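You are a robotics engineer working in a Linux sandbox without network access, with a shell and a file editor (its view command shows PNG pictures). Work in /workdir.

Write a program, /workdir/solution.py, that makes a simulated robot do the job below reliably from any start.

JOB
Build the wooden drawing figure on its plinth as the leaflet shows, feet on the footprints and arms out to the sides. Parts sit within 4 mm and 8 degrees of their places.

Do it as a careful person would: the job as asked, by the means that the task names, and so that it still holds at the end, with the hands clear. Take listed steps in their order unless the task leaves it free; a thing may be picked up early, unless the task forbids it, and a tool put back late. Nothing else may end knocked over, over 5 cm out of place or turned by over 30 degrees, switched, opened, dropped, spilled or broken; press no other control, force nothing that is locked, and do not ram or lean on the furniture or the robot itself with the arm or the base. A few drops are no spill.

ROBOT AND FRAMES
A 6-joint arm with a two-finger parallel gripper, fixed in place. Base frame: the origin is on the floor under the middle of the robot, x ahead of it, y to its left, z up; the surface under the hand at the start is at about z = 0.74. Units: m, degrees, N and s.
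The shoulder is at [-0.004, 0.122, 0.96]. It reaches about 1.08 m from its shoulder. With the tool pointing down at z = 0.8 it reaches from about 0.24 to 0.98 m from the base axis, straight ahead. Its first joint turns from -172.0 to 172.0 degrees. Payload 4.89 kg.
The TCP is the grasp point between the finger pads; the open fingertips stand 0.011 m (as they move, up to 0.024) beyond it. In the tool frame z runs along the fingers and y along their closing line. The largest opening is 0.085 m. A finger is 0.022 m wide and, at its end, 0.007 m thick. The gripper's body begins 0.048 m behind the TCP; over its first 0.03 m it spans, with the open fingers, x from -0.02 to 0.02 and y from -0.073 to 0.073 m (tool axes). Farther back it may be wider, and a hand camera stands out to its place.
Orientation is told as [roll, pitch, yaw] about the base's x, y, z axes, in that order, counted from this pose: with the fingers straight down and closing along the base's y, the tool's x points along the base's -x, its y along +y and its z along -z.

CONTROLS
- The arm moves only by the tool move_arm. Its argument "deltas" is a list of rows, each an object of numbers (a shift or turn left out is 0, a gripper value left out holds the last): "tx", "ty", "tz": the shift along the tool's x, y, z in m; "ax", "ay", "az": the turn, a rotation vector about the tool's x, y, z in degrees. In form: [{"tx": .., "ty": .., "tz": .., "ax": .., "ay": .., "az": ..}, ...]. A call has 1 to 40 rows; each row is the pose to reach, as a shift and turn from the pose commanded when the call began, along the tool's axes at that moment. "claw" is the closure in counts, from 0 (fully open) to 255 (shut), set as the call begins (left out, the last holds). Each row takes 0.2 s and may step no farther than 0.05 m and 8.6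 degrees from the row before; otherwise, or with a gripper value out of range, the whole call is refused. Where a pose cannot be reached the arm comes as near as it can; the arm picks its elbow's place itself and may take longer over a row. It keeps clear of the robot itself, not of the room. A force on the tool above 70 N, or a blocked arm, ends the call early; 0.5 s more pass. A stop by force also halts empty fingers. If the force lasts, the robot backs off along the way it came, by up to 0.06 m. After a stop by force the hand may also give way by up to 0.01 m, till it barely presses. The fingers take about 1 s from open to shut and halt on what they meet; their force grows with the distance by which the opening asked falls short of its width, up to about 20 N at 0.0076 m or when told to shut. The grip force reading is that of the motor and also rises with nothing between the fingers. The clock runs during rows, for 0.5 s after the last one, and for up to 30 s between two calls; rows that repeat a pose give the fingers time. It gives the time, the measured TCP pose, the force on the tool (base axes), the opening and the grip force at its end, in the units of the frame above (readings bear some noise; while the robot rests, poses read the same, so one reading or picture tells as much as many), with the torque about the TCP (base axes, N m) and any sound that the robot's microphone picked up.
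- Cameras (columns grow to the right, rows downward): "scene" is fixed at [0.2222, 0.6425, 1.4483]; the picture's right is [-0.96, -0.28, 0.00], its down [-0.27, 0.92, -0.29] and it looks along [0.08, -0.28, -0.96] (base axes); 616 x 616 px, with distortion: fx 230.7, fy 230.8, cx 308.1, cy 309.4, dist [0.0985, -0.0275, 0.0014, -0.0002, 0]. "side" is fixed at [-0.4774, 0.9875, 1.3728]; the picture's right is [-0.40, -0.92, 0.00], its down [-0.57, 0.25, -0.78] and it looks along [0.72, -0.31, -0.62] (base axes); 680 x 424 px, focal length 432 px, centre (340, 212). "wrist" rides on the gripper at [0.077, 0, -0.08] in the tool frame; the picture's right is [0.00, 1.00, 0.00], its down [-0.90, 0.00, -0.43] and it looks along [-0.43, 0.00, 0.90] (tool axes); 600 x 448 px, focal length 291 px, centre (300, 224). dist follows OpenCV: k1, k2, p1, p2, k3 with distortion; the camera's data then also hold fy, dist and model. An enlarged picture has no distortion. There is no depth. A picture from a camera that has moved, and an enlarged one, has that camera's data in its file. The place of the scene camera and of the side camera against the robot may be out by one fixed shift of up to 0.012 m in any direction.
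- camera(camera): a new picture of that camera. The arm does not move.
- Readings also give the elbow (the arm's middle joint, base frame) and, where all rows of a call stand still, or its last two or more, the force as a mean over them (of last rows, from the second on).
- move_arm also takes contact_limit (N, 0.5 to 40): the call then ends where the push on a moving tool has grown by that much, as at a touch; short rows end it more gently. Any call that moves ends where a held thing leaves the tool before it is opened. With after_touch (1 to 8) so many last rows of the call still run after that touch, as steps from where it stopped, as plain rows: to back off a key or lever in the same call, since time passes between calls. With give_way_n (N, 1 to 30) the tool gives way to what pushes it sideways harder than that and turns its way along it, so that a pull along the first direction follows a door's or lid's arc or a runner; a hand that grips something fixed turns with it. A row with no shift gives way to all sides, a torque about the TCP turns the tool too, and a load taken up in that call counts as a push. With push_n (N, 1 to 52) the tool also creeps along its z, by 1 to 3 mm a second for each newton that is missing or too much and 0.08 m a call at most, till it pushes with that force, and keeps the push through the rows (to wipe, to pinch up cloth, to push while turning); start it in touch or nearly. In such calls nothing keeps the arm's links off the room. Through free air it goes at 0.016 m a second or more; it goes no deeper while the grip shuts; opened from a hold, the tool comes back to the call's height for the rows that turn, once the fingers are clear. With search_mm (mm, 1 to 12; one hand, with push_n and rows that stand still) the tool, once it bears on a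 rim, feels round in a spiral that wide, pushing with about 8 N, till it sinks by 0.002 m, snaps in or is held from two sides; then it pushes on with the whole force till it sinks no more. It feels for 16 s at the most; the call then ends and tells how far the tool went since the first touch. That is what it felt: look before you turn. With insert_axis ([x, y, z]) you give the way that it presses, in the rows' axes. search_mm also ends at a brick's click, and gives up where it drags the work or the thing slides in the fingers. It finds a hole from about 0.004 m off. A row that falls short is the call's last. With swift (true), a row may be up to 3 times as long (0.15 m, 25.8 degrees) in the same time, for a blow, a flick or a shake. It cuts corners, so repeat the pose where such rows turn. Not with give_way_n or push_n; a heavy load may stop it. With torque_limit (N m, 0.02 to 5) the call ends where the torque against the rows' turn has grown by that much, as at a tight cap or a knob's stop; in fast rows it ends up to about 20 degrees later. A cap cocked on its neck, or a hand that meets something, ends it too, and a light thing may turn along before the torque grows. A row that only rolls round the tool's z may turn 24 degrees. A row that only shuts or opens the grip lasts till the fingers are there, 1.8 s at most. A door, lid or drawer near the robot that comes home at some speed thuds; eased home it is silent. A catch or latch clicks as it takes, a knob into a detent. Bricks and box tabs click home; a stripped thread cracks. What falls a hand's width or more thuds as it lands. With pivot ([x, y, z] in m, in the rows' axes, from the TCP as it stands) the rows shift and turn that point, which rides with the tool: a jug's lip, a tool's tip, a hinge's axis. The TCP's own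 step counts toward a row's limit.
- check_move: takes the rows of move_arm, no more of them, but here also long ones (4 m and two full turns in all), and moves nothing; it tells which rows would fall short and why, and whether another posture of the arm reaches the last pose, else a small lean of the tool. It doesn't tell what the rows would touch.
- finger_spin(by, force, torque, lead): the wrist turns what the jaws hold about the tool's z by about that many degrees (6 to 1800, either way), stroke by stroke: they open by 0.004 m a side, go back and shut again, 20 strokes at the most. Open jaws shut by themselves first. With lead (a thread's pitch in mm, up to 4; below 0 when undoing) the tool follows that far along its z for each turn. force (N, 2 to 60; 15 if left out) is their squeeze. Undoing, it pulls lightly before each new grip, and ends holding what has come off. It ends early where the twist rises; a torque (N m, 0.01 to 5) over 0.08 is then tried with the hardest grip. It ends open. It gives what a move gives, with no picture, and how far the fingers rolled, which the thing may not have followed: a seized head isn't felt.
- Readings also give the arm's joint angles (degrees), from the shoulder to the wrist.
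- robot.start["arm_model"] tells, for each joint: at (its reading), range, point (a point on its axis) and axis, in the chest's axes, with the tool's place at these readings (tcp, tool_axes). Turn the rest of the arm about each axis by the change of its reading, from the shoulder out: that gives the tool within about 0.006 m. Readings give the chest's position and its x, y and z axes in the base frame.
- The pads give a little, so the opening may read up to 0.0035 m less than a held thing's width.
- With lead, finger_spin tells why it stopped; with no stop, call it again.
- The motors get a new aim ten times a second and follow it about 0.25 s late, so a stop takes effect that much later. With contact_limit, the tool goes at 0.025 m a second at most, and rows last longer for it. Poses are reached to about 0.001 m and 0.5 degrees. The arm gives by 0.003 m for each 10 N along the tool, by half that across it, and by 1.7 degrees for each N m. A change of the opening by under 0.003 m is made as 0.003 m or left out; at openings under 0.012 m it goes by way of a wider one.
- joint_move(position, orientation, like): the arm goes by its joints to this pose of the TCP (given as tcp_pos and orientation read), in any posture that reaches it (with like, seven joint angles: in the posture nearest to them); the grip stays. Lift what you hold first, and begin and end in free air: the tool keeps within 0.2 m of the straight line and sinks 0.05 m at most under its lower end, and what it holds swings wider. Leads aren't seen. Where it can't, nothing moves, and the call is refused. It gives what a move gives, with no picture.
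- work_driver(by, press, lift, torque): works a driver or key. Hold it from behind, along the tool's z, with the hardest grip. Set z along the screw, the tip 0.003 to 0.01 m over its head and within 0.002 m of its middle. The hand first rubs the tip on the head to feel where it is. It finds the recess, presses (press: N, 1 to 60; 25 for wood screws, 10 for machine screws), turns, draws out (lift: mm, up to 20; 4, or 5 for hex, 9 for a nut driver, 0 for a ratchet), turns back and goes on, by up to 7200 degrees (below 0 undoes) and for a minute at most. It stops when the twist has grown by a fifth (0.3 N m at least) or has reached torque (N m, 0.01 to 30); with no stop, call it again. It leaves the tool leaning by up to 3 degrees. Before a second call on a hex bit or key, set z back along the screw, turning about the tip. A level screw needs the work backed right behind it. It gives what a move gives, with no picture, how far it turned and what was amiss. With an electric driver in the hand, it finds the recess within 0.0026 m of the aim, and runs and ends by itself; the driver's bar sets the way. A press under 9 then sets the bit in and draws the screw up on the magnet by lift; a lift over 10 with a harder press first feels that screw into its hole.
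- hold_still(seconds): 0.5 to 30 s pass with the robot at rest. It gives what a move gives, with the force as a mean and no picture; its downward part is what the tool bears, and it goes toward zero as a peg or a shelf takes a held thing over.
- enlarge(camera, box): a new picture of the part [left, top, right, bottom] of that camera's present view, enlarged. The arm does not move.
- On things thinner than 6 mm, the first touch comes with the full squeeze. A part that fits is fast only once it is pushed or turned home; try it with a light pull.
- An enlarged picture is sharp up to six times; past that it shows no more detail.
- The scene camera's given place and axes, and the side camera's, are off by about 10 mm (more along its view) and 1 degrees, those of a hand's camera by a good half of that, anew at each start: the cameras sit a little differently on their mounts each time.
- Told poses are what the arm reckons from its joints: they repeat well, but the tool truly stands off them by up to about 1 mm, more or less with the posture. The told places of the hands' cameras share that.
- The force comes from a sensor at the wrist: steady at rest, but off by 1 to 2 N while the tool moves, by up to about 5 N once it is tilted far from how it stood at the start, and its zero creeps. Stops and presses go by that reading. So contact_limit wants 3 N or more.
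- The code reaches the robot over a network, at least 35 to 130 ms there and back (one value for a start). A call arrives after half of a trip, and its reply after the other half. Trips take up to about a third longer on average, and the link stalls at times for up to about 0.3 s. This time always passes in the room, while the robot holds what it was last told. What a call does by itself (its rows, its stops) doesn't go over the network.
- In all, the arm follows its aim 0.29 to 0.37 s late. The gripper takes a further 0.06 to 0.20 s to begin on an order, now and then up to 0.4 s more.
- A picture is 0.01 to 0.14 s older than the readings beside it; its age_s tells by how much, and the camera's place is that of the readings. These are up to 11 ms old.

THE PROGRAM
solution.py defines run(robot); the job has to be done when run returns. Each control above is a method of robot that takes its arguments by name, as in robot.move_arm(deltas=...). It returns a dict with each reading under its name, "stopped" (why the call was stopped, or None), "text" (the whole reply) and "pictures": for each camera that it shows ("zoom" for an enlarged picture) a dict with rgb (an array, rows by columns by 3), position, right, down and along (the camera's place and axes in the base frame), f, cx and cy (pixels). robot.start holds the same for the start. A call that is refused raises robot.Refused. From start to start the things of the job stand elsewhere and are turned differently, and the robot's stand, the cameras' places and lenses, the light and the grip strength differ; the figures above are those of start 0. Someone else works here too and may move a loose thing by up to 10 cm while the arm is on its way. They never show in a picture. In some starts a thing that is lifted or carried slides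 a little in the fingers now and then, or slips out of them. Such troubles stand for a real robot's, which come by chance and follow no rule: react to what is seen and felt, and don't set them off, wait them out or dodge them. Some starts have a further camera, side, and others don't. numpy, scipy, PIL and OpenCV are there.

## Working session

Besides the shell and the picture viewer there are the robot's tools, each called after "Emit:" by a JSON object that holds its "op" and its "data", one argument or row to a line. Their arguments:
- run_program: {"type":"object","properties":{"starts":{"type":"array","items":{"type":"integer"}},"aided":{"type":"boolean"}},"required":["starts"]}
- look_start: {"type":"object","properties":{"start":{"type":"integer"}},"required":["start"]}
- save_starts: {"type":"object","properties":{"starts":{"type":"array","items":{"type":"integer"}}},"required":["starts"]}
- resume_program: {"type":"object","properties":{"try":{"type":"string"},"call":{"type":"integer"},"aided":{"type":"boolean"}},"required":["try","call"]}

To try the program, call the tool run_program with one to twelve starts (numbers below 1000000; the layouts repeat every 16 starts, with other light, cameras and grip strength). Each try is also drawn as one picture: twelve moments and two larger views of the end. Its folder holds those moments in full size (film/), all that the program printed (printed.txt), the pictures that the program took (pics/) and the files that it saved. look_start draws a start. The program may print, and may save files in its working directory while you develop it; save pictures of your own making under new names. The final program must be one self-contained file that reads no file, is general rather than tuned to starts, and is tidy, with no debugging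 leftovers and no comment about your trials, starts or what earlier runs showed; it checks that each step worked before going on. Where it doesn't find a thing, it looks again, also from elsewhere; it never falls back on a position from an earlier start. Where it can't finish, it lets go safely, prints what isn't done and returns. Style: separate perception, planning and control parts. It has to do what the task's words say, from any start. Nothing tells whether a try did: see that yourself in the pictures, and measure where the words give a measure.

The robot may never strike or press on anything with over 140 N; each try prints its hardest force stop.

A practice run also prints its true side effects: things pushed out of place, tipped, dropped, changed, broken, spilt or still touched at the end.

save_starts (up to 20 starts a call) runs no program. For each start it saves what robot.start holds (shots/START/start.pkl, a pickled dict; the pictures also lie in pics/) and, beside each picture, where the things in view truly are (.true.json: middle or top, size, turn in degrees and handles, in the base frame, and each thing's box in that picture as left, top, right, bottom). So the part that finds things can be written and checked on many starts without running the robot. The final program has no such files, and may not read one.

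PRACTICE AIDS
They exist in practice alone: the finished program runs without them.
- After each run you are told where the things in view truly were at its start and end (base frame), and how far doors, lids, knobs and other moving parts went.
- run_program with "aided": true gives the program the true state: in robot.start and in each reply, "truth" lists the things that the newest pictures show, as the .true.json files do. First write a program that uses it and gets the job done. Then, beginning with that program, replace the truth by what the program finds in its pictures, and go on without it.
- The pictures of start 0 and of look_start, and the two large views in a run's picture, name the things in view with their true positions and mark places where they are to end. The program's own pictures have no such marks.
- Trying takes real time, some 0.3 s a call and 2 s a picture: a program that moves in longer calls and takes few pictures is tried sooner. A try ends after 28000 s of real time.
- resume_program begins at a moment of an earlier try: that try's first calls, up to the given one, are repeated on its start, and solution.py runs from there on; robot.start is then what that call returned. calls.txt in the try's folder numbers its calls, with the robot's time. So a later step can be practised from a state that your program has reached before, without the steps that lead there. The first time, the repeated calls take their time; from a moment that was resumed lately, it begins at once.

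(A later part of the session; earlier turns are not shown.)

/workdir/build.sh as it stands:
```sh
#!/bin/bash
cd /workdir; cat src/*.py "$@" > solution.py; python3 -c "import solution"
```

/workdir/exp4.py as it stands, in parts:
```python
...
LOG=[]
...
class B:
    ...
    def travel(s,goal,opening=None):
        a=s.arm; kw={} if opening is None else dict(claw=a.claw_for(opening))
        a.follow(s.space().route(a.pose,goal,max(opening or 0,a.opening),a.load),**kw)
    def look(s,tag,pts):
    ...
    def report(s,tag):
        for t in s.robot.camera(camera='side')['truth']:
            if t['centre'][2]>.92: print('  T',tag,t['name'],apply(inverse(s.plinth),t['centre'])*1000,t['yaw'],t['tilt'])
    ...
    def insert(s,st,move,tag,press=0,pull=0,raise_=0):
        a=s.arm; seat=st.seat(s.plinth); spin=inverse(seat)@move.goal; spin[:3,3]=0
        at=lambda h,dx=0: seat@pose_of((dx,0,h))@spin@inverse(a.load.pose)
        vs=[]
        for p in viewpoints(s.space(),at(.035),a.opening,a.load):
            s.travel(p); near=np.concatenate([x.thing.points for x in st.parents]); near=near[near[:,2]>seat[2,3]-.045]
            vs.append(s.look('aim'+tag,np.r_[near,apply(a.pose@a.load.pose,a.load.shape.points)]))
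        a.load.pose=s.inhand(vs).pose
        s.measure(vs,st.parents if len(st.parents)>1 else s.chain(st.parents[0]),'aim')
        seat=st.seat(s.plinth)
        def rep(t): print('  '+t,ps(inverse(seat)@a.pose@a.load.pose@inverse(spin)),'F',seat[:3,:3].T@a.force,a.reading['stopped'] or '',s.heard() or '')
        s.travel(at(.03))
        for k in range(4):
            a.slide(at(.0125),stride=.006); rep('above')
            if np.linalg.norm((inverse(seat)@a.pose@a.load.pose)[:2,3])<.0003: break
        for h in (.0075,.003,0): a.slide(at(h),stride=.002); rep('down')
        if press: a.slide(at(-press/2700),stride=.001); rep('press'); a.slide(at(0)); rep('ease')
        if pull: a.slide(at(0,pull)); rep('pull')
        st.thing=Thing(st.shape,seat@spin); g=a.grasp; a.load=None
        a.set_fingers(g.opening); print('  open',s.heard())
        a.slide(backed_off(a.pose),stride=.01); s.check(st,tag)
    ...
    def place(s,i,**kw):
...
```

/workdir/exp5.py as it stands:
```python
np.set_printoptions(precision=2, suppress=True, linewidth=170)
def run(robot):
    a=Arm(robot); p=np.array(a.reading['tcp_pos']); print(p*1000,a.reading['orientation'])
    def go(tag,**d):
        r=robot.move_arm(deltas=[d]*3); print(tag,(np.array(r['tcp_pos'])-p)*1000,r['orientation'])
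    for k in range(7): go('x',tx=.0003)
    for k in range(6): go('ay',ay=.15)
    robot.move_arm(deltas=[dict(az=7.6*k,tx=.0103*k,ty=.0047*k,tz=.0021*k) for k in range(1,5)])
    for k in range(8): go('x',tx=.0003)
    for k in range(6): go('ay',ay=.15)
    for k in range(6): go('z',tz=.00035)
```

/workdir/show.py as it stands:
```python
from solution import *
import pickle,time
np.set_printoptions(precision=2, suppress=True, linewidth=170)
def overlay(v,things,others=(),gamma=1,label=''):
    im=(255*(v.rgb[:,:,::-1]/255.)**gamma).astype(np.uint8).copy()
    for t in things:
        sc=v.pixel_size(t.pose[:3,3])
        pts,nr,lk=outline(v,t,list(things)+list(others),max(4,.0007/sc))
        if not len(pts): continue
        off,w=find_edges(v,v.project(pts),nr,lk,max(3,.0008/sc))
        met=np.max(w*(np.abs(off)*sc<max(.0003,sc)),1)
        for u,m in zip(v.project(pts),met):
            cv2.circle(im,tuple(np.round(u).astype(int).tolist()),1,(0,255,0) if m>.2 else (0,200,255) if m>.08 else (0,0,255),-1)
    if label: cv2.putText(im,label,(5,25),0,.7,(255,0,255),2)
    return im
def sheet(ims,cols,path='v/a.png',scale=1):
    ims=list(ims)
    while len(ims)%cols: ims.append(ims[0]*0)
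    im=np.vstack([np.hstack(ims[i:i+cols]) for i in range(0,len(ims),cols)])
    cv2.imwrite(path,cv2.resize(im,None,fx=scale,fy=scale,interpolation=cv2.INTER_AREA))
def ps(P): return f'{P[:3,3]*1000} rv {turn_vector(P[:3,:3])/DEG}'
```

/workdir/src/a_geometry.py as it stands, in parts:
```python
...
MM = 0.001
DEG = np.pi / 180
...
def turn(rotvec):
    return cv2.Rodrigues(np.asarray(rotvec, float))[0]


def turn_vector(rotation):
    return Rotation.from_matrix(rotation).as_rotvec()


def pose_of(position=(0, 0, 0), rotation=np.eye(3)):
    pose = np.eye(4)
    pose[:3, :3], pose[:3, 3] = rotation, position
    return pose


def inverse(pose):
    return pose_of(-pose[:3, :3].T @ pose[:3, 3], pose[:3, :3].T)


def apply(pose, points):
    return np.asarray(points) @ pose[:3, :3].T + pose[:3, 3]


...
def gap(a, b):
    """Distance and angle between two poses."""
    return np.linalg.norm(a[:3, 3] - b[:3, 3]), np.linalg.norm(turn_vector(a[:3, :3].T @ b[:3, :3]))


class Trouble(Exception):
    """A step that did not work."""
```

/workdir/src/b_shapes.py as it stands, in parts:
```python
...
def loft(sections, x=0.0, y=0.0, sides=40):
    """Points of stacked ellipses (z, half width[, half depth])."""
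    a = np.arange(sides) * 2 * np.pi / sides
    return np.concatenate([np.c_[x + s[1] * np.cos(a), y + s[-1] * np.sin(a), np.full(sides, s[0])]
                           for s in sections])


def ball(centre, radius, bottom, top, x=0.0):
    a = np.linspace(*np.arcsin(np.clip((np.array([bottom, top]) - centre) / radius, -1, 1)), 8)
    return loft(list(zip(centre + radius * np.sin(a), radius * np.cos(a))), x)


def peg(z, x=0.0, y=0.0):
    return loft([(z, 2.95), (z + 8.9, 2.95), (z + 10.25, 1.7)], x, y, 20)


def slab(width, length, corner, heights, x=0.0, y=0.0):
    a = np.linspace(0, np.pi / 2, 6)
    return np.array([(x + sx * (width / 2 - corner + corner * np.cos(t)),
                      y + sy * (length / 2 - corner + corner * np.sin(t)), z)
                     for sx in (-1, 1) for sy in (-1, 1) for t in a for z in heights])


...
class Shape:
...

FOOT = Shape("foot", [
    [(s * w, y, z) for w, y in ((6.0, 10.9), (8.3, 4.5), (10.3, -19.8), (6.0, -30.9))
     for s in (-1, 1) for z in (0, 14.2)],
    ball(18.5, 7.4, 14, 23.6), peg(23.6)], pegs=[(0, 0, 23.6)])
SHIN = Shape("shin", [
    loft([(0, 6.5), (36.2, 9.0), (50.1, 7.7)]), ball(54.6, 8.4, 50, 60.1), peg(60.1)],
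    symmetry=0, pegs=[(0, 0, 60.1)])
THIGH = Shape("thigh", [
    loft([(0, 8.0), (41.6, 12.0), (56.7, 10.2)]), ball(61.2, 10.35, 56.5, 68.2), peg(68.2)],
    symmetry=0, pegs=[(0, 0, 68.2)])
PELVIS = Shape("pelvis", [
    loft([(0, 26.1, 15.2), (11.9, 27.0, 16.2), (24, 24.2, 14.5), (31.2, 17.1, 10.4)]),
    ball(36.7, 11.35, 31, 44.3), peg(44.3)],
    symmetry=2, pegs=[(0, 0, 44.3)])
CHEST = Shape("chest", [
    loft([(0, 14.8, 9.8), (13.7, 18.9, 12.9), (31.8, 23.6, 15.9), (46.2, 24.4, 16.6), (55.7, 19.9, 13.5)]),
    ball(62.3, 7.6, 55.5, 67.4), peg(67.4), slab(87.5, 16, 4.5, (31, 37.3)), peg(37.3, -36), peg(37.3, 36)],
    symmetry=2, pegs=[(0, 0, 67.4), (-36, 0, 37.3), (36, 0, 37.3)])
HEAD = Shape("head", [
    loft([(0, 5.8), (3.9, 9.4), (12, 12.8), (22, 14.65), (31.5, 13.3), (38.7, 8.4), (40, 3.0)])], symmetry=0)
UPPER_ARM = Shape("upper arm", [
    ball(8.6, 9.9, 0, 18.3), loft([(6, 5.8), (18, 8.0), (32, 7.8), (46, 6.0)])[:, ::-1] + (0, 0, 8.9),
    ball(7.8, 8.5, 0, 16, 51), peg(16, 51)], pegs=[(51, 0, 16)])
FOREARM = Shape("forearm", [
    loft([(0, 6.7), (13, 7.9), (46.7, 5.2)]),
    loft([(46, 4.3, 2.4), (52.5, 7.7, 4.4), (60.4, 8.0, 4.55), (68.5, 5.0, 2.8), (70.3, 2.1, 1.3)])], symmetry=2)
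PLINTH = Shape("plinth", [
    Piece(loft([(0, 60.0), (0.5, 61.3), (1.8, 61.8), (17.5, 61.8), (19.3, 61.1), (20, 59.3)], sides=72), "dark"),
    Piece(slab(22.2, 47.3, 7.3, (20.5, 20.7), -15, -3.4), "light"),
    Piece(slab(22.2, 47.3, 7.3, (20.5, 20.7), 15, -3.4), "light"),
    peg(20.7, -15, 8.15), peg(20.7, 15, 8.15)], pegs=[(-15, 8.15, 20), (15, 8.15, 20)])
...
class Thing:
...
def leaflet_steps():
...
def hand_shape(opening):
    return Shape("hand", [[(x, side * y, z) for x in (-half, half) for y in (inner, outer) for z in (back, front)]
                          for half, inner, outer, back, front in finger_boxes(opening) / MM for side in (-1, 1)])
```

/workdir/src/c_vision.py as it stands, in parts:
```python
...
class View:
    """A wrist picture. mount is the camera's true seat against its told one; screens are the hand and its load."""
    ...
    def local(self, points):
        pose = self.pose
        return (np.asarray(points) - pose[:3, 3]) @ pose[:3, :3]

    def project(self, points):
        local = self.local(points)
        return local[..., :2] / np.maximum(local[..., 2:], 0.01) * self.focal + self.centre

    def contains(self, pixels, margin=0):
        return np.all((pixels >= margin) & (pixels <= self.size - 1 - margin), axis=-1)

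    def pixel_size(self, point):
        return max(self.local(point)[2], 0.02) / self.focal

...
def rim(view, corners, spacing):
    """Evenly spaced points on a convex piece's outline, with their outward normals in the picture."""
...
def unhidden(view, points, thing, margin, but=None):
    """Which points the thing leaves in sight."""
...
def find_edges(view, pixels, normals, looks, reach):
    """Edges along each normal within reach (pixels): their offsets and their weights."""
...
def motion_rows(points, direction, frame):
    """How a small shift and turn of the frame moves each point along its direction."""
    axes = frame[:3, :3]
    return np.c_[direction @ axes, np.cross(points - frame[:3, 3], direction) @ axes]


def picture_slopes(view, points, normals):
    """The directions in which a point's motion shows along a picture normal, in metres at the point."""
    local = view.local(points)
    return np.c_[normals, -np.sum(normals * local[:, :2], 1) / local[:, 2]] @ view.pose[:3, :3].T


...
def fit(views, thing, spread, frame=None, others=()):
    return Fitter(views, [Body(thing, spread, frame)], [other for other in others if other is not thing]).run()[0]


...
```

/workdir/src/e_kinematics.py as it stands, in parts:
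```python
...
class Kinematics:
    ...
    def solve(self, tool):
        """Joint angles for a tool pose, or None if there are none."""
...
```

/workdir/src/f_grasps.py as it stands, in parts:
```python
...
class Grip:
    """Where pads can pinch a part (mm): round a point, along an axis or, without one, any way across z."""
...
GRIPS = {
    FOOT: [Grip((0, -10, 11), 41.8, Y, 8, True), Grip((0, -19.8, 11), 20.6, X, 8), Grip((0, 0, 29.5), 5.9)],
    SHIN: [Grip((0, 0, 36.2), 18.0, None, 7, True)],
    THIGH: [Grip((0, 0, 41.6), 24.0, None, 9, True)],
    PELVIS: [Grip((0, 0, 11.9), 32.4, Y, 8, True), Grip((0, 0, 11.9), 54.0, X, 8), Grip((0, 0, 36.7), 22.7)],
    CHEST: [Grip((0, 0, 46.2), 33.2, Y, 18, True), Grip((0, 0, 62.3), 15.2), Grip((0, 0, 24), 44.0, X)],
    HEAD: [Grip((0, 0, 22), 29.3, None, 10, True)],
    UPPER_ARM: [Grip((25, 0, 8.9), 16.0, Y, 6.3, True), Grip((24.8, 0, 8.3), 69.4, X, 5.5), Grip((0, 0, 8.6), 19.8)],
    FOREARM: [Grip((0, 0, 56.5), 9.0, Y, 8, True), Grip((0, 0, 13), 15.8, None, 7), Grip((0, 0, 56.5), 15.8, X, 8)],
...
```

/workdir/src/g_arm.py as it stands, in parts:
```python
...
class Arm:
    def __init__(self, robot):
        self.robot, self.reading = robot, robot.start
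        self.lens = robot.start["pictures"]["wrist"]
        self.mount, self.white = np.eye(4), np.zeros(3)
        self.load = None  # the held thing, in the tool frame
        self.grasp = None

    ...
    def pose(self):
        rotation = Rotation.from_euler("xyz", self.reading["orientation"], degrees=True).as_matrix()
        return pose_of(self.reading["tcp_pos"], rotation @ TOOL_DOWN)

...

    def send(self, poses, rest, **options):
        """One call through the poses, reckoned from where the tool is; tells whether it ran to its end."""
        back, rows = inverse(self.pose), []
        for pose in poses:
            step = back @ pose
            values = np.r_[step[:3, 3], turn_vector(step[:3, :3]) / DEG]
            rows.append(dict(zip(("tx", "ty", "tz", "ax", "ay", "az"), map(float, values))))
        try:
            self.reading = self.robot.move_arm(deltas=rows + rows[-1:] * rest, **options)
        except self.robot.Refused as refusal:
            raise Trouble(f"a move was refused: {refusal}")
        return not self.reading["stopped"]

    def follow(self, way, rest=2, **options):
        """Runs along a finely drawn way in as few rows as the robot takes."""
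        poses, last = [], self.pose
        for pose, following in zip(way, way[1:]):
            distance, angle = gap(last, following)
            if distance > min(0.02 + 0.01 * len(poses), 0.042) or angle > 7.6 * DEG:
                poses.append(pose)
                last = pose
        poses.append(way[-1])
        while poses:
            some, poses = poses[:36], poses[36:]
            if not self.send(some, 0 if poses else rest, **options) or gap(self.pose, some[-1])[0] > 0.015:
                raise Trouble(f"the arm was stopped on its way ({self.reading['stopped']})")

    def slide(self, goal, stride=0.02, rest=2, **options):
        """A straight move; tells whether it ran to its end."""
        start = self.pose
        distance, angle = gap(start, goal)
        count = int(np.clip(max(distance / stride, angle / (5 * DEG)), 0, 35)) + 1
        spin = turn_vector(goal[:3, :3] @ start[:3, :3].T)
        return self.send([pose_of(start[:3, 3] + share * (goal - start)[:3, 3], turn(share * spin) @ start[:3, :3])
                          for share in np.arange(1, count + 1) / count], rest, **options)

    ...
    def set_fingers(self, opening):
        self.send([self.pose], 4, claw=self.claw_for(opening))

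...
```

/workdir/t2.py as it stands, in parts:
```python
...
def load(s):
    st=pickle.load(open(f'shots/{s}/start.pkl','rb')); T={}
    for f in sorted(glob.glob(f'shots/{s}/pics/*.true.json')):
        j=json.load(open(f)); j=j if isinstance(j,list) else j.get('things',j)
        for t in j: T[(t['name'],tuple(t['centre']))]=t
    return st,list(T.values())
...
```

Emit:
{"op": "run_program", "data": {
  "starts": [7,8]
}}

```text
start 7: the program ran to its end; ended at 48 s after 34 calls; force stops 0; side effects: none; picture: runs/011_start7/film.png
truly, at the start (base frame, m): wooden foot middle [0.097, 0.591, 0.757], turned 54.0 degrees; wooden foot middle [-0.002, 0.761, 0.757], turned -1.0 degrees; wooden shin middle [0.137, 0.791, 0.775], turned 89.0 degrees; wooden shin middle [0.259, 0.536, 0.787], turned 68.0 degrees; wooden thigh middle [0.514, 0.459, 0.779], turned 133.0 degrees; wooden thigh middle [0.441, 0.575, 0.779], turned 135.0 degrees; wooden pelvis middle [0.247, 0.758, 0.767], turned -46.0 degrees; wooden chest middle [-0.017, 0.594, 0.779], turned -38.0 degrees; wooden head middle [0.198, 0.815, 0.76], turned -26.0 degrees; wooden upper arm middle [0.329, 0.678, 0.753], turned -6.0 degrees; wooden upper arm middle [0.424, 0.316, 0.753], turned 51.0 degrees; wooden forearm middle [0.345, 0.46, 0.787], turned -36.0 degrees; wooden forearm middle [0.423, 0.477, 0.787], turned -36.0 degrees; peg board middle [0.342, 0.5, 0.751], turned -36.0 degrees; figure plinth middle [0.201, 0.64, 0.755], turned -45.0 degrees; leaflet middle [0.478, 0.775, 0.873], turned -44.0 degrees
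truly, at the end (base frame, m): wooden foot middle [0.097, 0.591, 0.757], turned 54.0 degrees; wooden foot middle [-0.002, 0.761, 0.757], turned -1.0 degrees; wooden shin middle [0.137, 0.791, 0.775], turned 89.0 degrees; wooden shin middle [0.259, 0.536, 0.787], turned 68.0 degrees; wooden thigh middle [0.514, 0.459, 0.779], turned 133.0 degrees; wooden thigh middle [0.441, 0.575, 0.779], turned 135.0 degrees; wooden pelvis middle [0.247, 0.758, 0.767], turned -46.0 degrees; wooden chest middle [-0.017, 0.594, 0.779], turned -38.0 degrees; wooden head middle [0.198, 0.815, 0.76], turned -26.0 degrees; wooden upper arm middle [0.329, 0.678, 0.753], turned -6.0 degrees; wooden upper arm middle [0.424, 0.316, 0.753], turned 51.0 degrees; wooden forearm middle [0.345, 0.46, 0.787], turned -36.0 degrees; wooden forearm middle [0.423, 0.477, 0.787], turned -36.0 degrees; peg board middle [0.342, 0.5, 0.751], turned -36.0 degrees; figure plinth middle [0.201, 0.64, 0.755], turned -45.0 degrees; leaflet middle [0.478, 0.775, 0.873], turned -44.0 degrees
[ 391.8  385.5 1021.5] [0.0, 0.0, 0.0]
x [-0.3  0.   0. ] [0.0, 0.0, 0.0]
x [-0.3  0.   0. ] [0.0, 0.0, 0.0]
x [-1.2  0.5  0.2] [0.0, 0.0, 0.0]
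x [-1.2  0.5  0.2] [0.0, 0.0, 0.0]
x [-1.7 -0.3  0. ] [0.0, 0.0, 0.0]
x [-1.7 -0.2  0. ] [0.0, 0.0, 0.0]
x [-2.3  0.2  0.1] [0.0, 0.0, 0.0]
ay [-2.3  0.2  0.1] [0.0, 0.0, 0.0]
ay [-2.3  0.2  0.1] [0.0, 0.0, 0.0]
ay [-2.2  0.2  0.1] [0.3, 0.4, 0.0]
ay [-2.2  0.3  0.2] [-0.1, 0.7, 0.0]
ay [-2.2  0.3  0.1] [-0.1, 0.7, 0.0]
ay [-2.2  0.3  0.1] [-0.1, 0.7, 0.0]
x [-43.5  18.8  -7.9] [-0.3, 0.6, -30.3]
x [-44.4  19.2  -7.9] [-0.3, 0.6, -30.3]
x [-44.4  19.2  -7.9] [-0.3, 0.6, -30.3]
x [-44.4  19.2  -7.9] [-0.3, 0.6, -30.3]
x [-45.1  19.9  -7.9] [-0.3, 0.6, -30.3]
x [-45.1  19.9  -7.9] [-0.3, 0.6, -30.3]
x [-45.1  19.9  -7.9] [-0.3, 0.6, -30.3]
x [-45.1  19.9  -7.9] [-0.3, 0.6, -30.3]
ay [-45.1  19.9  -7.9] [-0.3, 0.6, -30.3]
ay [-45.7  20.4  -8. ] [-0.3, 1.1, -30.3]
ay [-45.7  20.4  -8. ] [-0.3, 1.1, -30.3]
ay [-45.7  20.4  -8. ] [-0.3, 1.1, -30.3]
ay [-45.6  20.3  -8. ] [-0.2, 1.6, -30.3]
ay [-45.6  20.3  -8. ] [-0.2, 1.6, -30.3]
z [-45.6  20.3  -8. ] [-0.2, 1.6, -30.3]
z [-45.6  20.3  -8. ] [-0.2, 1.6, -30.3]
z [-45.8  20.3  -8.8] [-0.2, 1.6, -30.3]
z [-45.8  20.3  -8.8] [-0.2, 1.6, -30.3]
z [-45.8  20.3  -8.8] [-0.2, 1.6, -30.3]
z [-45.8  20.3  -8.8] [-0.2, 1.6, -30.3]

start 8: the program ran to its end; ended at 44 s after 34 calls; force stops 0; side effects: none; picture: runs/011_start8/film.png
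truly, at the start (base frame, m): wooden foot middle [0.613, 0.681, 0.757], turned 5.0 degrees; wooden foot middle [0.788, 0.486, 0.757], turned 164.0 degrees; wooden shin middle [0.748, 0.344, 0.775], turned -89.0 degrees; wooden shin middle [0.478, 0.49, 0.775], turned -129.0 degrees; wooden thigh middle [0.77, 0.248, 0.779], turned -141.0 degrees; wooden thigh middle [0.652, 0.083, 0.779], turned 38.0 degrees; wooden pelvis middle [0.536, 0.351, 0.767], turned 63.0 degrees; wooden chest middle [0.398, 0.623, 0.779], turned -166.0 degrees; wooden head middle [0.679, 0.255, 0.772], turned 130.0 degrees; wooden upper arm middle [0.464, 0.423, 0.753], turned 15.0 degrees; wooden upper arm middle [0.591, 0.606, 0.753], turned 41.0 degrees; wooden forearm middle [0.635, 0.199, 0.787], turned -92.0 degrees; wooden forearm middle [0.693, 0.143, 0.787], turned -92.0 degrees; figure plinth middle [0.645, 0.46, 0.755], turned -90.0 degrees; peg board middle [0.666, 0.224, 0.751], turned -92.0 degrees
truly, at the end (base frame, m): wooden foot middle [0.613, 0.681, 0.757], turned 5.0 degrees; wooden foot middle [0.788, 0.486, 0.757], turned 164.0 degrees; wooden shin middle [0.748, 0.344, 0.775], turned -89.0 degrees; wooden shin middle [0.478, 0.49, 0.775], turned -129.0 degrees; wooden thigh middle [0.77, 0.248, 0.779], turned -141.0 degrees; wooden thigh middle [0.652, 0.083, 0.779], turned 38.0 degrees; wooden pelvis middle [0.536, 0.351, 0.767], turned 63.0 degrees; wooden chest middle [0.398, 0.623, 0.779], turned -166.0 degrees; wooden head middle [0.679, 0.255, 0.772], turned 130.0 degrees; wooden upper arm middle [0.464, 0.423, 0.753], turned 15.0 degrees; wooden upper arm middle [0.591, 0.606, 0.753], turned 41.0 degrees; wooden forearm middle [0.635, 0.199, 0.787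], turned -92.0 degrees; wooden forearm middle [0.693, 0.143, 0.787], turned -92.0 degrees; figure plinth middle [0.645, 0.46, 0.755], turned -90.0 degrees; peg board middle [0.666, 0.224, 0.751], turned -92.0 degrees
[ 473.2  322.  1088.9] [0.0, 0.0, 0.0]
x [0. 0. 0.] [0.0, 0.0, 0.0]
x [0. 0. 0.] [0.0, 0.0, 0.0]
x [-0.8 -0.6  0.1] [0.0, 0.0, 0.0]
x [-1.4 -0.1  0.2] [0.0, 0.0, 0.0]
x [-1.4 -0.1  0.3] [0.0, 0.0, 0.0]
x [-1.4 -0.1  0.3] [0.0, 0.0, 0.0]
x [-2.3 -0.3  0.2] [0.0, 0.0, 0.0]
ay [-2.3 -0.3  0.2] [0.0, 0.0, 0.0]
ay [-2.3 -0.3  0.2] [0.0, 0.0, 0.0]
ay [-2.2 -0.2  0.2] [-0.3, 0.4, 0.0]
ay [-2.2 -0.3  0.2] [0.1, 0.7, 0.0]
ay [-2.2 -0.3  0.2] [0.1, 0.7, 0.0]
ay [-2.2 -0.3  0.2] [0.1, 0.7, 0.0]
x [-43.2  18.9  -7.5] [-0.4, 0.6, -30.4]
x [-43.2  18.9  -7.5] [-0.4, 0.6, -30.4]
x [-44.7  19.4  -7.5] [-0.4, 0.6, -30.4]
x [-44.7  19.4  -7.5] [-0.4, 0.6, -30.4]
x [-44.7  19.4  -7.5] [-0.4, 0.6, -30.4]
x [-44.7  19.4  -7.5] [-0.4, 0.6, -30.4]
x [-45.4  19.7  -7.4] [-0.4, 0.6, -30.4]
x [-45.4  19.7  -7.4] [-0.4, 0.6, -30.4]
ay [-45.4  19.7  -7.4] [-0.4, 0.6, -30.4]
ay [-45.4  19.5  -7.5] [-0.6, 1.2, -30.4]
ay [-45.4  19.5  -7.5] [-0.6, 1.2, -30.4]
ay [-45.4  19.5  -7.4] [-0.6, 1.2, -30.4]
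ay [-45.3  19.4  -7.4] [-0.4, 1.7, -30.4]
ay [-45.3  19.5  -7.5] [-0.4, 1.7, -30.4]
z [-45.3  19.5  -7.5] [-0.4, 1.7, -30.4]
z [-45.   19.8  -8.7] [-0.4, 1.7, -30.4]
z [-45.   19.8  -8.7] [-0.4, 1.7, -30.4]
z [-45.   19.8  -8.6] [-0.4, 1.7, -30.4]
z [-45.   19.8  -8.7] [-0.4, 1.7, -30.4]
z [-45.   20.   -9.5] [-0.4, 1.7, -30.4]
```

```bash
cd /workdir; cat runs/011_start7/printed.txt; ls runs
```

```text
[ 391.8  385.5 1021.5] [0.0, 0.0, 0.0]
x [-0.3  0.   0. ] [0.0, 0.0, 0.0]
x [-0.3  0.   0. ] [0.0, 0.0, 0.0]
x [-1.2  0.5  0.2] [0.0, 0.0, 0.0]
x [-1.2  0.5  0.2] [0.0, 0.0, 0.0]
x [-1.7 -0.3  0. ] [0.0, 0.0, 0.0]
x [-1.7 -0.2  0. ] [0.0, 0.0, 0.0]
x [-2.3  0.2  0.1] [0.0, 0.0, 0.0]
ay [-2.3  0.2  0.1] [0.0, 0.0, 0.0]
ay [-2.3  0.2  0.1] [0.0, 0.0, 0.0]
ay [-2.2  0.2  0.1] [0.3, 0.4, 0.0]
ay [-2.2  0.3  0.2] [-0.1, 0.7, 0.0]
ay [-2.2  0.3  0.1] [-0.1, 0.7, 0.0]
ay [-2.2  0.3  0.1] [-0.1, 0.7, 0.0]
x [-43.5  18.8  -7.9] [-0.3, 0.6, -30.3]
x [-44.4  19.2  -7.9] [-0.3, 0.6, -30.3]
x [-44.4  19.2  -7.9] [-0.3, 0.6, -30.3]
x [-44.4  19.2  -7.9] [-0.3, 0.6, -30.3]
x [-45.1  19.9  -7.9] [-0.3, 0.6, -30.3]
x [-45.1  19.9  -7.9] [-0.3, 0.6, -30.3]
x [-45.1  19.9  -7.9] [-0.3, 0.6, -30.3]
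x [-45.1  19.9  -7.9] [-0.3, 0.6, -30.3]
ay [-45.1  19.9  -7.9] [-0.3, 0.6, -30.3]
ay [-45.7  20.4  -8. ] [-0.3, 1.1, -30.3]
ay [-45.7  20.4  -8. ] [-0.3, 1.1, -30.3]
ay [-45.7  20.4  -8. ] [-0.3, 1.1, -30.3]
ay [-45.6  20.3  -8. ] [-0.2, 1.6, -30.3]
ay [-45.6  20.3  -8. ] [-0.2, 1.6, -30.3]
z [-45.6  20.3  -8. ] [-0.2, 1.6, -30.3]
z [-45.6  20.3  -8. ] [-0.2, 1.6, -30.3]
z [-45.8  20.3  -8.8] [-0.2, 1.6, -30.3]
z [-45.8  20.3  -8.8] [-0.2, 1.6, -30.3]
z [-45.8  20.3  -8.8] [-0.2, 1.6, -30.3]
z [-45.8  20.3  -8.8] [-0.2, 1.6, -30.3]
002_start6
003_start6
004_start6
005_start7
006_start7
007_start7
008_start7
009_start7
010_start7
011_start7
011_start8
```

```bash
cd /workdir
cat > shape1.py <<'E'
from show import *
import sys
def sec(p,n,k): return [tuple(p[i*k:(i+1)*k]) for i in range(n)]
def pg(z,x=0,y=0,q=(2.95,8.9,10.1,1.8)): return loft([(z,q[0]),(z+q[1],q[0]),(z+q[2],q[3])],x,y,20)
DEF={
'foot':([6.0,10.9,8.3,4.5,10.3,-19.8,6,-30.9,14.2,18.5,7.4,23.6],lambda p:[[(s*w,y,z) for w,y in sec(p,4,2) for s in(-1,1) for z in (0,p[8])],ball(p[9],p[10],p[8]-.2,p[11]),pg(p[11])]),
'shin':([6.5,36.2,9,50.1,7.7,54.6,8.4,60.1,18,7.8],lambda p:[loft([(0,p[0]),(p[8],p[9]),(p[1],p[2]),(p[3],p[4])]),ball(p[5],p[6],p[3]-.1,p[7]),pg(p[7])]),
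'thigh':([8,41.6,12,56.7,10.2,61.2,10.35,68.2,20,10.0],lambda p:[loft([(0,p[0]),(p[8],p[9]),(p[1],p[2]),(p[3],p[4])]),ball(p[5],p[6],p[3]-.1,p[7]),pg(p[7])]),
'pelvis':([26.1,15.2,11.9,27,16.2,24,24.2,14.5,31.2,17.1,10.4,36.7,11.35,44.3],lambda p:[loft([(0,p[0],p[1])]+sec(p[2:],3,3)),ball(p[11],p[12],p[8]-.1,p[13]),pg(p[13])]),
'chest':([14.8,9.8,13.7,18.9,12.9,31.8,23.6,15.9,46.2,24.4,16.6,55.7,19.9,13.5,62.3,7.6,67.4,87.5,16,3,31,37.3,36],lambda p:[loft([(0,p[0],p[1])]+sec(p[2:],4,3)),ball(p[14],p[15],p[11]-.1,p[16]),pg(p[16]),slab(p[17],p[18],p[19],(p[20],p[21])),pg(p[21],-p[22]),pg(p[21],p[22])]),
'head':([5.8,3.9,9.4,12,12.8,22,14.65,31.5,13.3,38.7,8.4,40,3],lambda p:[loft([(0,p[0])]+sec(p[1:],6,2))]),
'upper arm':([8.6,9.9,18.3,6,5.8,18,8,32,7.8,46,6,8.9,7.8,8.5,16,51],lambda p:[ball(p[0],p[1],0,p[2]),loft(sec(p[3:],4,2))[:,::-1]+(0,0,p[11]),ball(p[12],p[13],0,p[14],p[15]),pg(p[14],p[15])]),
'forearm':([6.7,13,7.9,46.7,5.2,46,4.3,2.4,52.5,7.7,4.4,60.4,8,4.55,68.5,5,2.8,70.3,2.1,1.3],lambda p:[loft([(0,p[0])]+sec(p[1:],2,2)),loft(sec(p[5:],5,3))]),
}
SH={s.name:s for s in list(GRIPS)+[PLINTH]}
L=pickle.load(open('runs/010_start7/log.pkl','rb')); steps=leaflet_steps()
def mk(l):
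    sc=[Thing(hand_shape(round(l[4],3)),l[2])]+([Thing(SH[l[5][0]],l[2]@l[5][1])] if l[5] else [])
    return View(l[1],l[2],l[3],sc)
def groups(name):
    G=[]
    for tag in dict.fromkeys(l[0] for l in L):
        if tag=='cal': continue
        ls=[l for l in L if l[0]==tag]; vs=[mk(l) for l in ls]; things=[Thing(SH[n],P) for n,P in ls[0][6]]
        for t in things:
            if t.shape.name==name and all(v.contains(v.project(t.points)).mean()>.6 for v in vs):
                b=fit(vs,t,[.002,.002,.001,.02,.02,.05*(t.shape.symmetry>0)],others=things)
                if b.support>.6 and b.length>.15: G.append([vs,b.pose,[o for o in things if o is not t],tag.startswith('pre') and t.pose[2,3]<.745])
    return G
def refine(name):
    p0=np.array(DEF[name][0],float); f=DEF[name][1]; p=p0.copy(); G=groups(name); n=len(p)
    for it in range(6):
        sh=Shape(name,f(p),SH[name].symmetry); H=np.diag(np.full(n,1/1.0**2)); g=H@(p0-p); keep=[]; tot=0;good=0
        pert=[[np.array(x,float)*MM for x in f(p+.05*e)] for e in np.eye(n)]; base=[np.array(x,float)*MM for x in f(p)]
        for grp in G:
            vs,P,oth,tab=grp; t=Thing(sh,P); R=[];O=[];W=[]
            for vi,v in enumerate(vs):
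                sc=v.pixel_size(P[:3,3])
                for k,piece in enumerate(sh.pieces):
                    pts,nr=rim(v,apply(P,piece.points),max(3,.0007/sc)); ok=v.contains(v.project(pts),5)
                    ok&=unhidden(v,pts,t,-.0001,piece)
                    for o in v.screens+oth: ok&=unhidden(v,pts,o,.0005)
                    pts,nr=pts[ok],nr[ok]
                    if not len(pts): continue
                    off,w=find_edges(v,v.project(pts),nr,np.full(len(pts),'wood',object),max(3,.001/sc)); sz=v.local(pts)[:,2]/v.focal/MM
                    w=w*np.exp(-.5*(off*sz[:,None]/(.5 if it<3 else .3))**2); j=w.argmax(1); o=off[np.arange(len(j)),j]*sz; w=w.max(1)
                    h=lambda X:(nr@v.project(apply(P,X)).T).max(1)*sz
                    h0=h(base[k]); J=np.array([(h(q[k])-h0)/.05 for q in pert]).T
                    M=motion_rows(pts,picture_slopes(v,pts,nr),P); M[:,3:]*=1000
                    N=np.zeros((len(pts),2*len(vs))); N[:,2*vi:2*vi+2]=nr
                    R.append(np.c_[J,M,N]);O.append(o);W.append(w/(w+.15)/.5**2); tot+=len(o); good+=np.sum((np.abs(o)<.3)&(w>.1))
            R,O,W=np.concatenate(R),np.concatenate(O),np.concatenate(W)
            pri=np.r_[3,3,.5 if tab else 1.5,[.002 if tab else .03]*2,.05 if sh.symmetry else 1e-5,[.2]*2*len(vs)]
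            A=R.T@(W[:,None]*R); bb=R.T@(W*O); C=A[n:,n:]+np.diag(1/pri**2)
            if tab: bb[n+2]+=(.7403-P[2,3])*1000/.5**2
            H+=A[:n,:n]-A[:n,n:]@np.linalg.solve(C,A[n:,:n]); g+=bb[:n]-A[:n,n:]@np.linalg.solve(C,bb[n:]); keep.append((A[n:,:n],C,bb[n:]))
        d=np.linalg.solve(H,g); p+=d
        for grp,(Bm,C,bb) in zip(G,keep):
            x=np.linalg.solve(C,bb-Bm@d); grp[1]=grp[1]@pose_of(x[:3]*MM,turn(x[3:6]))
        if it in(0,5): print(name,len(G),round(good/tot,3))
    print('  ',p0,'\n  ',p)
    return sh,G
if __name__=='__main__':
    ims=[]
    for name in sys.argv[1:] or DEF:
        sh,G=refine(name); g=max(G,key=lambda g:(not g[3])+.001*g[0][0].focal*(g[0][0].contains(g[0][0].project(apply(g[1],sh.points))).mean()>.95)); ims.append(overlay(g[0][0],[Thing(sh,g[1])],g[2],.8,name))
    sheet(ims,4,scale=.8)
E
./build.sh; time python shape1.py
```

```text
foot 24 0.771
foot 24 0.817
   [  6.   10.9   8.3   4.5  10.3 -19.8   6.  -30.9  14.2  18.5   7.4  23.6] 
   [  6.32  10.97   8.49   5.72  10.47 -20.39   6.52 -31.15  13.19  17.56   7.44  22.78]
shin 11 0.84
shin 11 0.891
   [ 6.5 36.2  9.  50.1  7.7 54.6  8.4 60.1 18.   7.8] 
   [ 6.54 36.31  9.22 50.49  7.88 54.65  8.42 60.61 18.    7.8 ]
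thigh 12 0.79
thigh 12 0.815
   [ 8.   41.6  12.   56.7  10.2  61.2  10.35 68.2  20.   10.  ] 
   [ 8.15 42.41 11.99 55.83 10.15 60.53 10.41 67.98 20.67 10.39]
pelvis 10 0.756
pelvis 10 0.765
   [26.1  15.2  11.9  27.   16.2  24.   24.2  14.5  31.2  17.1  10.4  36.7  11.35 44.3 ] 
   [26.16 15.6  12.54 26.97 16.31 23.44 24.09 14.54 30.79 16.95 10.14 35.57 11.41 43.75]
chest 12 0.735
chest 12 0.768
   [14.8  9.8 13.7 18.9 12.9 31.8 23.6 15.9 46.2 24.4 16.6 55.7 19.9 13.5 62.3  7.6 67.4 87.5 16.   3.  31.  37.3 36. ] 
   [14.91 10.09 13.55 18.5  12.77 30.85 23.52 15.98 46.4  24.45 16.61 55.88 19.87 13.41 62.5   7.29 67.59 87.31 15.59  5.13 30.67 37.31 35.94]
head 4 0.85
head 4 0.908
   [ 5.8   3.9   9.4  12.   12.8  22.   14.65 31.5  13.3  38.7   8.4  40.    3.  ] 
   [ 5.56  4.29  9.3  12.07 12.6  21.64 14.59 31.69 13.33 38.97  9.57 40.    3.  ]
upper arm 14 0.723
upper arm 14 0.777
   [ 8.6  9.9 18.3  6.   5.8 18.   8.  32.   7.8 46.   6.   8.9  7.8  8.5 16.  51. ] 
   [ 8.82  9.72 18.46  6.    5.9  18.08  8.06 31.98  7.85 44.75  6.27  8.7   7.75  8.41 15.44 51.  ]
forearm 4 0.926
forearm 4 0.929
   [ 6.7  13.    7.9  46.7   5.2  46.    4.3   2.4  52.5   7.7   4.4  60.4   8.    4.55 68.5   5.    2.8  70.3   2.1   1.3 ] 
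   [ 6.78 13.21  7.93 45.99  5.31 46.43  5.    2.6  52.86  7.79  4.37 60.58  7.93  4.39 68.43  5.09  2.84 70.3   2.1   1.3 ]
real	0m22.069s
user	0m22.782s
sys	0m0.696s
```

View /workdir/v/a.png

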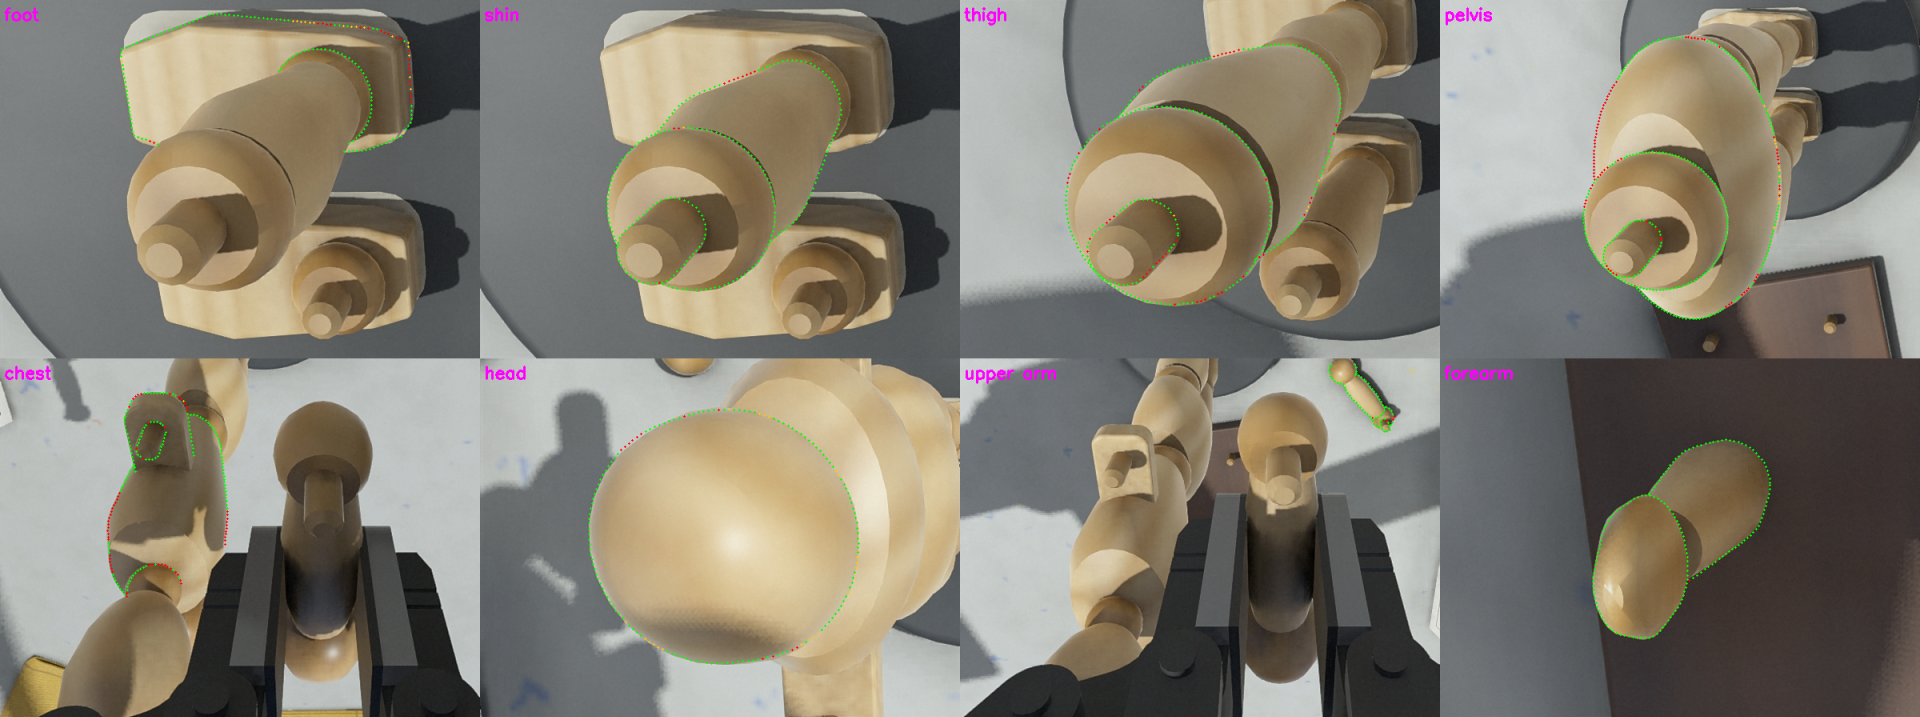

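```bash
cd /workdir; python - <<'E'
s=open('src/b_shapes.py').read()
a=s.index('FOOT = Shape'); b=s.index('PLINTH = Shape')
s=s[:a]+'''FOOT = Shape("foot", [
    [(s * w, y, z) for w, y in ((6.3, 11.0), (8.5, 5.5), (10.45, -20.3), (6.5, -31.1))
     for s in (-1, 1) for z in (0, 13.6)],
    ball(18.0, 7.45, 13.4, 23.2), peg(23.2)], pegs=[(0, 0, 23.2)])
SHIN = Shape("shin", [
    loft([(0, 6.55), (36.1, 9.15), (50.1, 7.85)]), ball(54.3, 8.4, 50, 60.2), peg(60.2)],
    symmetry=0, pegs=[(0, 0, 60.0)])
THIGH = Shape("thigh", [
    loft([(0, 8.15), (20.7, 10.35), (42.2, 12.0), (56.0, 10.15)]), ball(60.6, 10.4, 55.9, 68.0), peg(68.0)],
    symmetry=0, pegs=[(0, 0, 67.9)])
PELVIS = Shape("pelvis", [
    loft([(0, 26.15, 15.6), (12.5, 27.0, 16.3), (23.5, 24.1, 14.55), (30.9, 16.95, 10.15)]),
    ball(35.7, 11.4, 30.8, 43.8), peg(43.8)], symmetry=2, pegs=[(0, 0, 43.8)])
CHEST = Shape("chest", [
    loft([(0, 14.9, 10.1), (13.6, 18.55, 12.75), (31.0, 23.5, 16.0), (46.4, 24.45, 16.6), (55.9, 19.9, 13.4)]),
    ball(62.5, 7.35, 55.8, 67.6), peg(67.6), slab(87.4, 15.7, 4.8, (30.8, 37.3)), peg(37.3, -36), peg(37.3, 36)],
    symmetry=2, pegs=[(0, 0, 67.5), (-36, 0, 37.2), (36, 0, 37.2)])
HEAD = Shape("head", [
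    loft([(0, 5.6), (4.2, 9.3), (12, 12.65), (21.8, 14.65), (31.6, 13.3), (38.8, 9.0), (40, 3.0)])], symmetry=0)
UPPER_ARM = Shape("upper arm", [
    ball(8.8, 9.75, 0, 18.4), loft([(6, 5.9), (18, 8.05), (32, 7.85), (45, 6.25)])[:, ::-1] + (0, 0, 8.8),
    ball(7.8, 8.4, 0, 15.6, 51), peg(15.6, 51)], pegs=[(51, 0, 15.6)])
FOREARM = Shape("forearm", [
    loft([(0, 6.75), (13.1, 7.9), (46.2, 5.3)]),
    loft([(46.1, 4.7, 2.5), (52.7, 7.75, 4.4), (60.5, 7.95, 4.45), (68.5, 5.05, 2.8), (70.3, 2.1, 1.3)])], symmetry=2)
'''+s[b:]
s=s.replace("(z + 10.25, 1.7)","(z + 10.1, 1.8)")
open('src/b_shapes.py','w').write(s)
s=open('src/f_grasps.py').read()
s=s.replace("Grip((0, -10, 11), 41.8, Y, 8, True), Grip((0, -19.8, 11), 20.6, X, 8), Grip((0, 0, 29.5), 5.9)","Grip((0, -10, 11), 42.1, Y, 8, True), Grip((0, -20, 11), 20.9, X, 8), Grip((0, 0, 29), 5.9)")
s=s.replace("Grip((0, 0, 36.2), 18.0","Grip((0, 0, 36), 18.3").replace("Grip((0, 0, 41.6), 24.0","Grip((0, 0, 42), 24.0").replace("Grip((0, 0, 11.9), 32.4, Y, 8, True), Grip((0, 0, 11.9), 54.0, X, 8), Grip((0, 0, 36.7), 22.7)","Grip((0, 0, 12.5), 32.6, Y, 8, True), Grip((0, 0, 12.5), 54.0, X, 8), Grip((0, 0, 36.5), 22.8)").replace("Grip((0, 0, 62.3), 15.2)","Grip((0, 0, 62.5), 14.7)").replace("Grip((25, 0, 8.9), 16.0, Y, 6.3, True), Grip((24.8, 0, 8.3), 69.4, X, 5.5), Grip((0, 0, 8.6), 19.8)","Grip((25, 0, 8.8), 16.1, Y, 6.3, True), Grip((24.8, 0, 8.3), 69.2, X, 5.5), Grip((0, 0, 8.8), 19.5)")
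open('src/f_grasps.py','w').write(s)
s=open('src/g_arm.py').read()
a=s.index('    def send('); b=s.index('    def follow(')
s=s[:a]+'''    def send(self, poses, rest, **options):
        """One call through the poses; tells whether it ran to its end."""
        back, rows = inverse(self.aim), []
        for pose in poses:
            step = back @ pose
            values = np.r_[step[:3, 3], turn_vector(step[:3, :3]) / DEG]
            rows.append(dict(zip(("tx", "ty", "tz", "ax", "ay", "az"), map(float, values))))
        try:
            self.reading = self.robot.move_arm(deltas=rows + rows[-1:] * rest, **options)
        except self.robot.Refused as refusal:
            self.aim = self.pose
            raise Trouble(f"a move was refused: {refusal}")
        self.reckon(poses[-1])
        return not self.reading["stopped"] and gap(self.pose, poses[-1])[0] < 0.012

    def reckon(self, asked):
        """Keeps track of the commanded pose. The arm follows it in coarse steps, so readings correct it only slowly."""
        distance, angle = gap(asked, self.pose)
        if self.reading["stopped"] or distance > 0.012:
            self.aim = self.pose
        elif np.linalg.norm(self.force) > 3:
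            self.aim = asked
        else:
            error = inverse(asked) @ self.pose
            self.aim = asked @ pose_of(error[:3, 3] * max(0.15, 1 - 1.0 * MM / (distance + 1e-9)),
                                       turn(turn_vector(error[:3, :3]) * max(0.08, 1 - 0.5 * DEG / (angle + 1e-9))))

'''+s[b:]
s=s.replace("        self.load = None  #","        self.aim = self.pose\n        self.load = None  #")
s=s.replace("poses, last = [], self.pose","poses, last = [], self.aim").replace("if not self.send(some, 0 if poses else rest, **options) or gap(self.pose, some[-1])[0] > 0.015:","if not self.send(some, 0 if poses else rest, **options):").replace("        start = self.pose\n","        start = self.aim\n").replace("self.send([self.pose], 4, claw","self.send([self.aim], 2, claw")
open('src/g_arm.py','w').write(s)
import pickle,numpy as np
st=pickle.load(open('runs/010_start7/state10.pkl','rb')); print(st['time'])
def L(x): return x.round(6).tolist() if isinstance(x,np.ndarray) else x
open('exp6.py','w').write('STATE='+repr(dict(model=st['model'],mount=L(st['mount']),table=float(st['table']),loose=[(n,L(P)) for n,P in st['loose']],built=[L(x) for x in st['built']]))+'''
def run(robot):
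    robot.start.setdefault('arm_model',STATE['model']); robot.start.update({k:v for k,v in robot.hold_still(seconds=.5).items() if k!='pictures'}); robot.start['pictures']=robot.camera(camera='wrist')['pictures']
    b=B(robot); b.arm.mount=np.array(STATE['mount']); b.table=STATE['table']; b.loose=[Thing(SH[n],np.array(P)) for n,P in STATE['loose']]
    for s,P in zip(b.steps,STATE['built']):
        if P: s.thing=Thing(s.shape,np.array(P))
    b.fixed=apply(b.plinth,[(x,.19+h*.73,h) for x in np.arange(-.12,.32,.02) for h in np.arange(0,.28,.015)])
    try:
        b.place(10,pull=.0012); b.place(11,pull=.0012); robot.hold_still(seconds=10); b.report('wait'); b.place(12); b.place(13)
    finally:
        pickle.dump(LOG,open('log.pkl','wb'))
''')
E
sed -i 's/for k in range(4):$/for k in range(1):/; s/route(a.pose,goal/route(a.aim,goal/' exp4.py; ./build.sh exp4.py exp6.py; grep -n " 46[01]\.[0-9] s" runs/010_start7/calls.txt; grep -n " 459\.[0-9] s" runs/010_start7/calls.txt
```

```text
460.8
261:261 460.8 s move_arm
262:262 460.9 s enlarge
263:263 461.2 s camera
260:260 459.0 s enlarge
```

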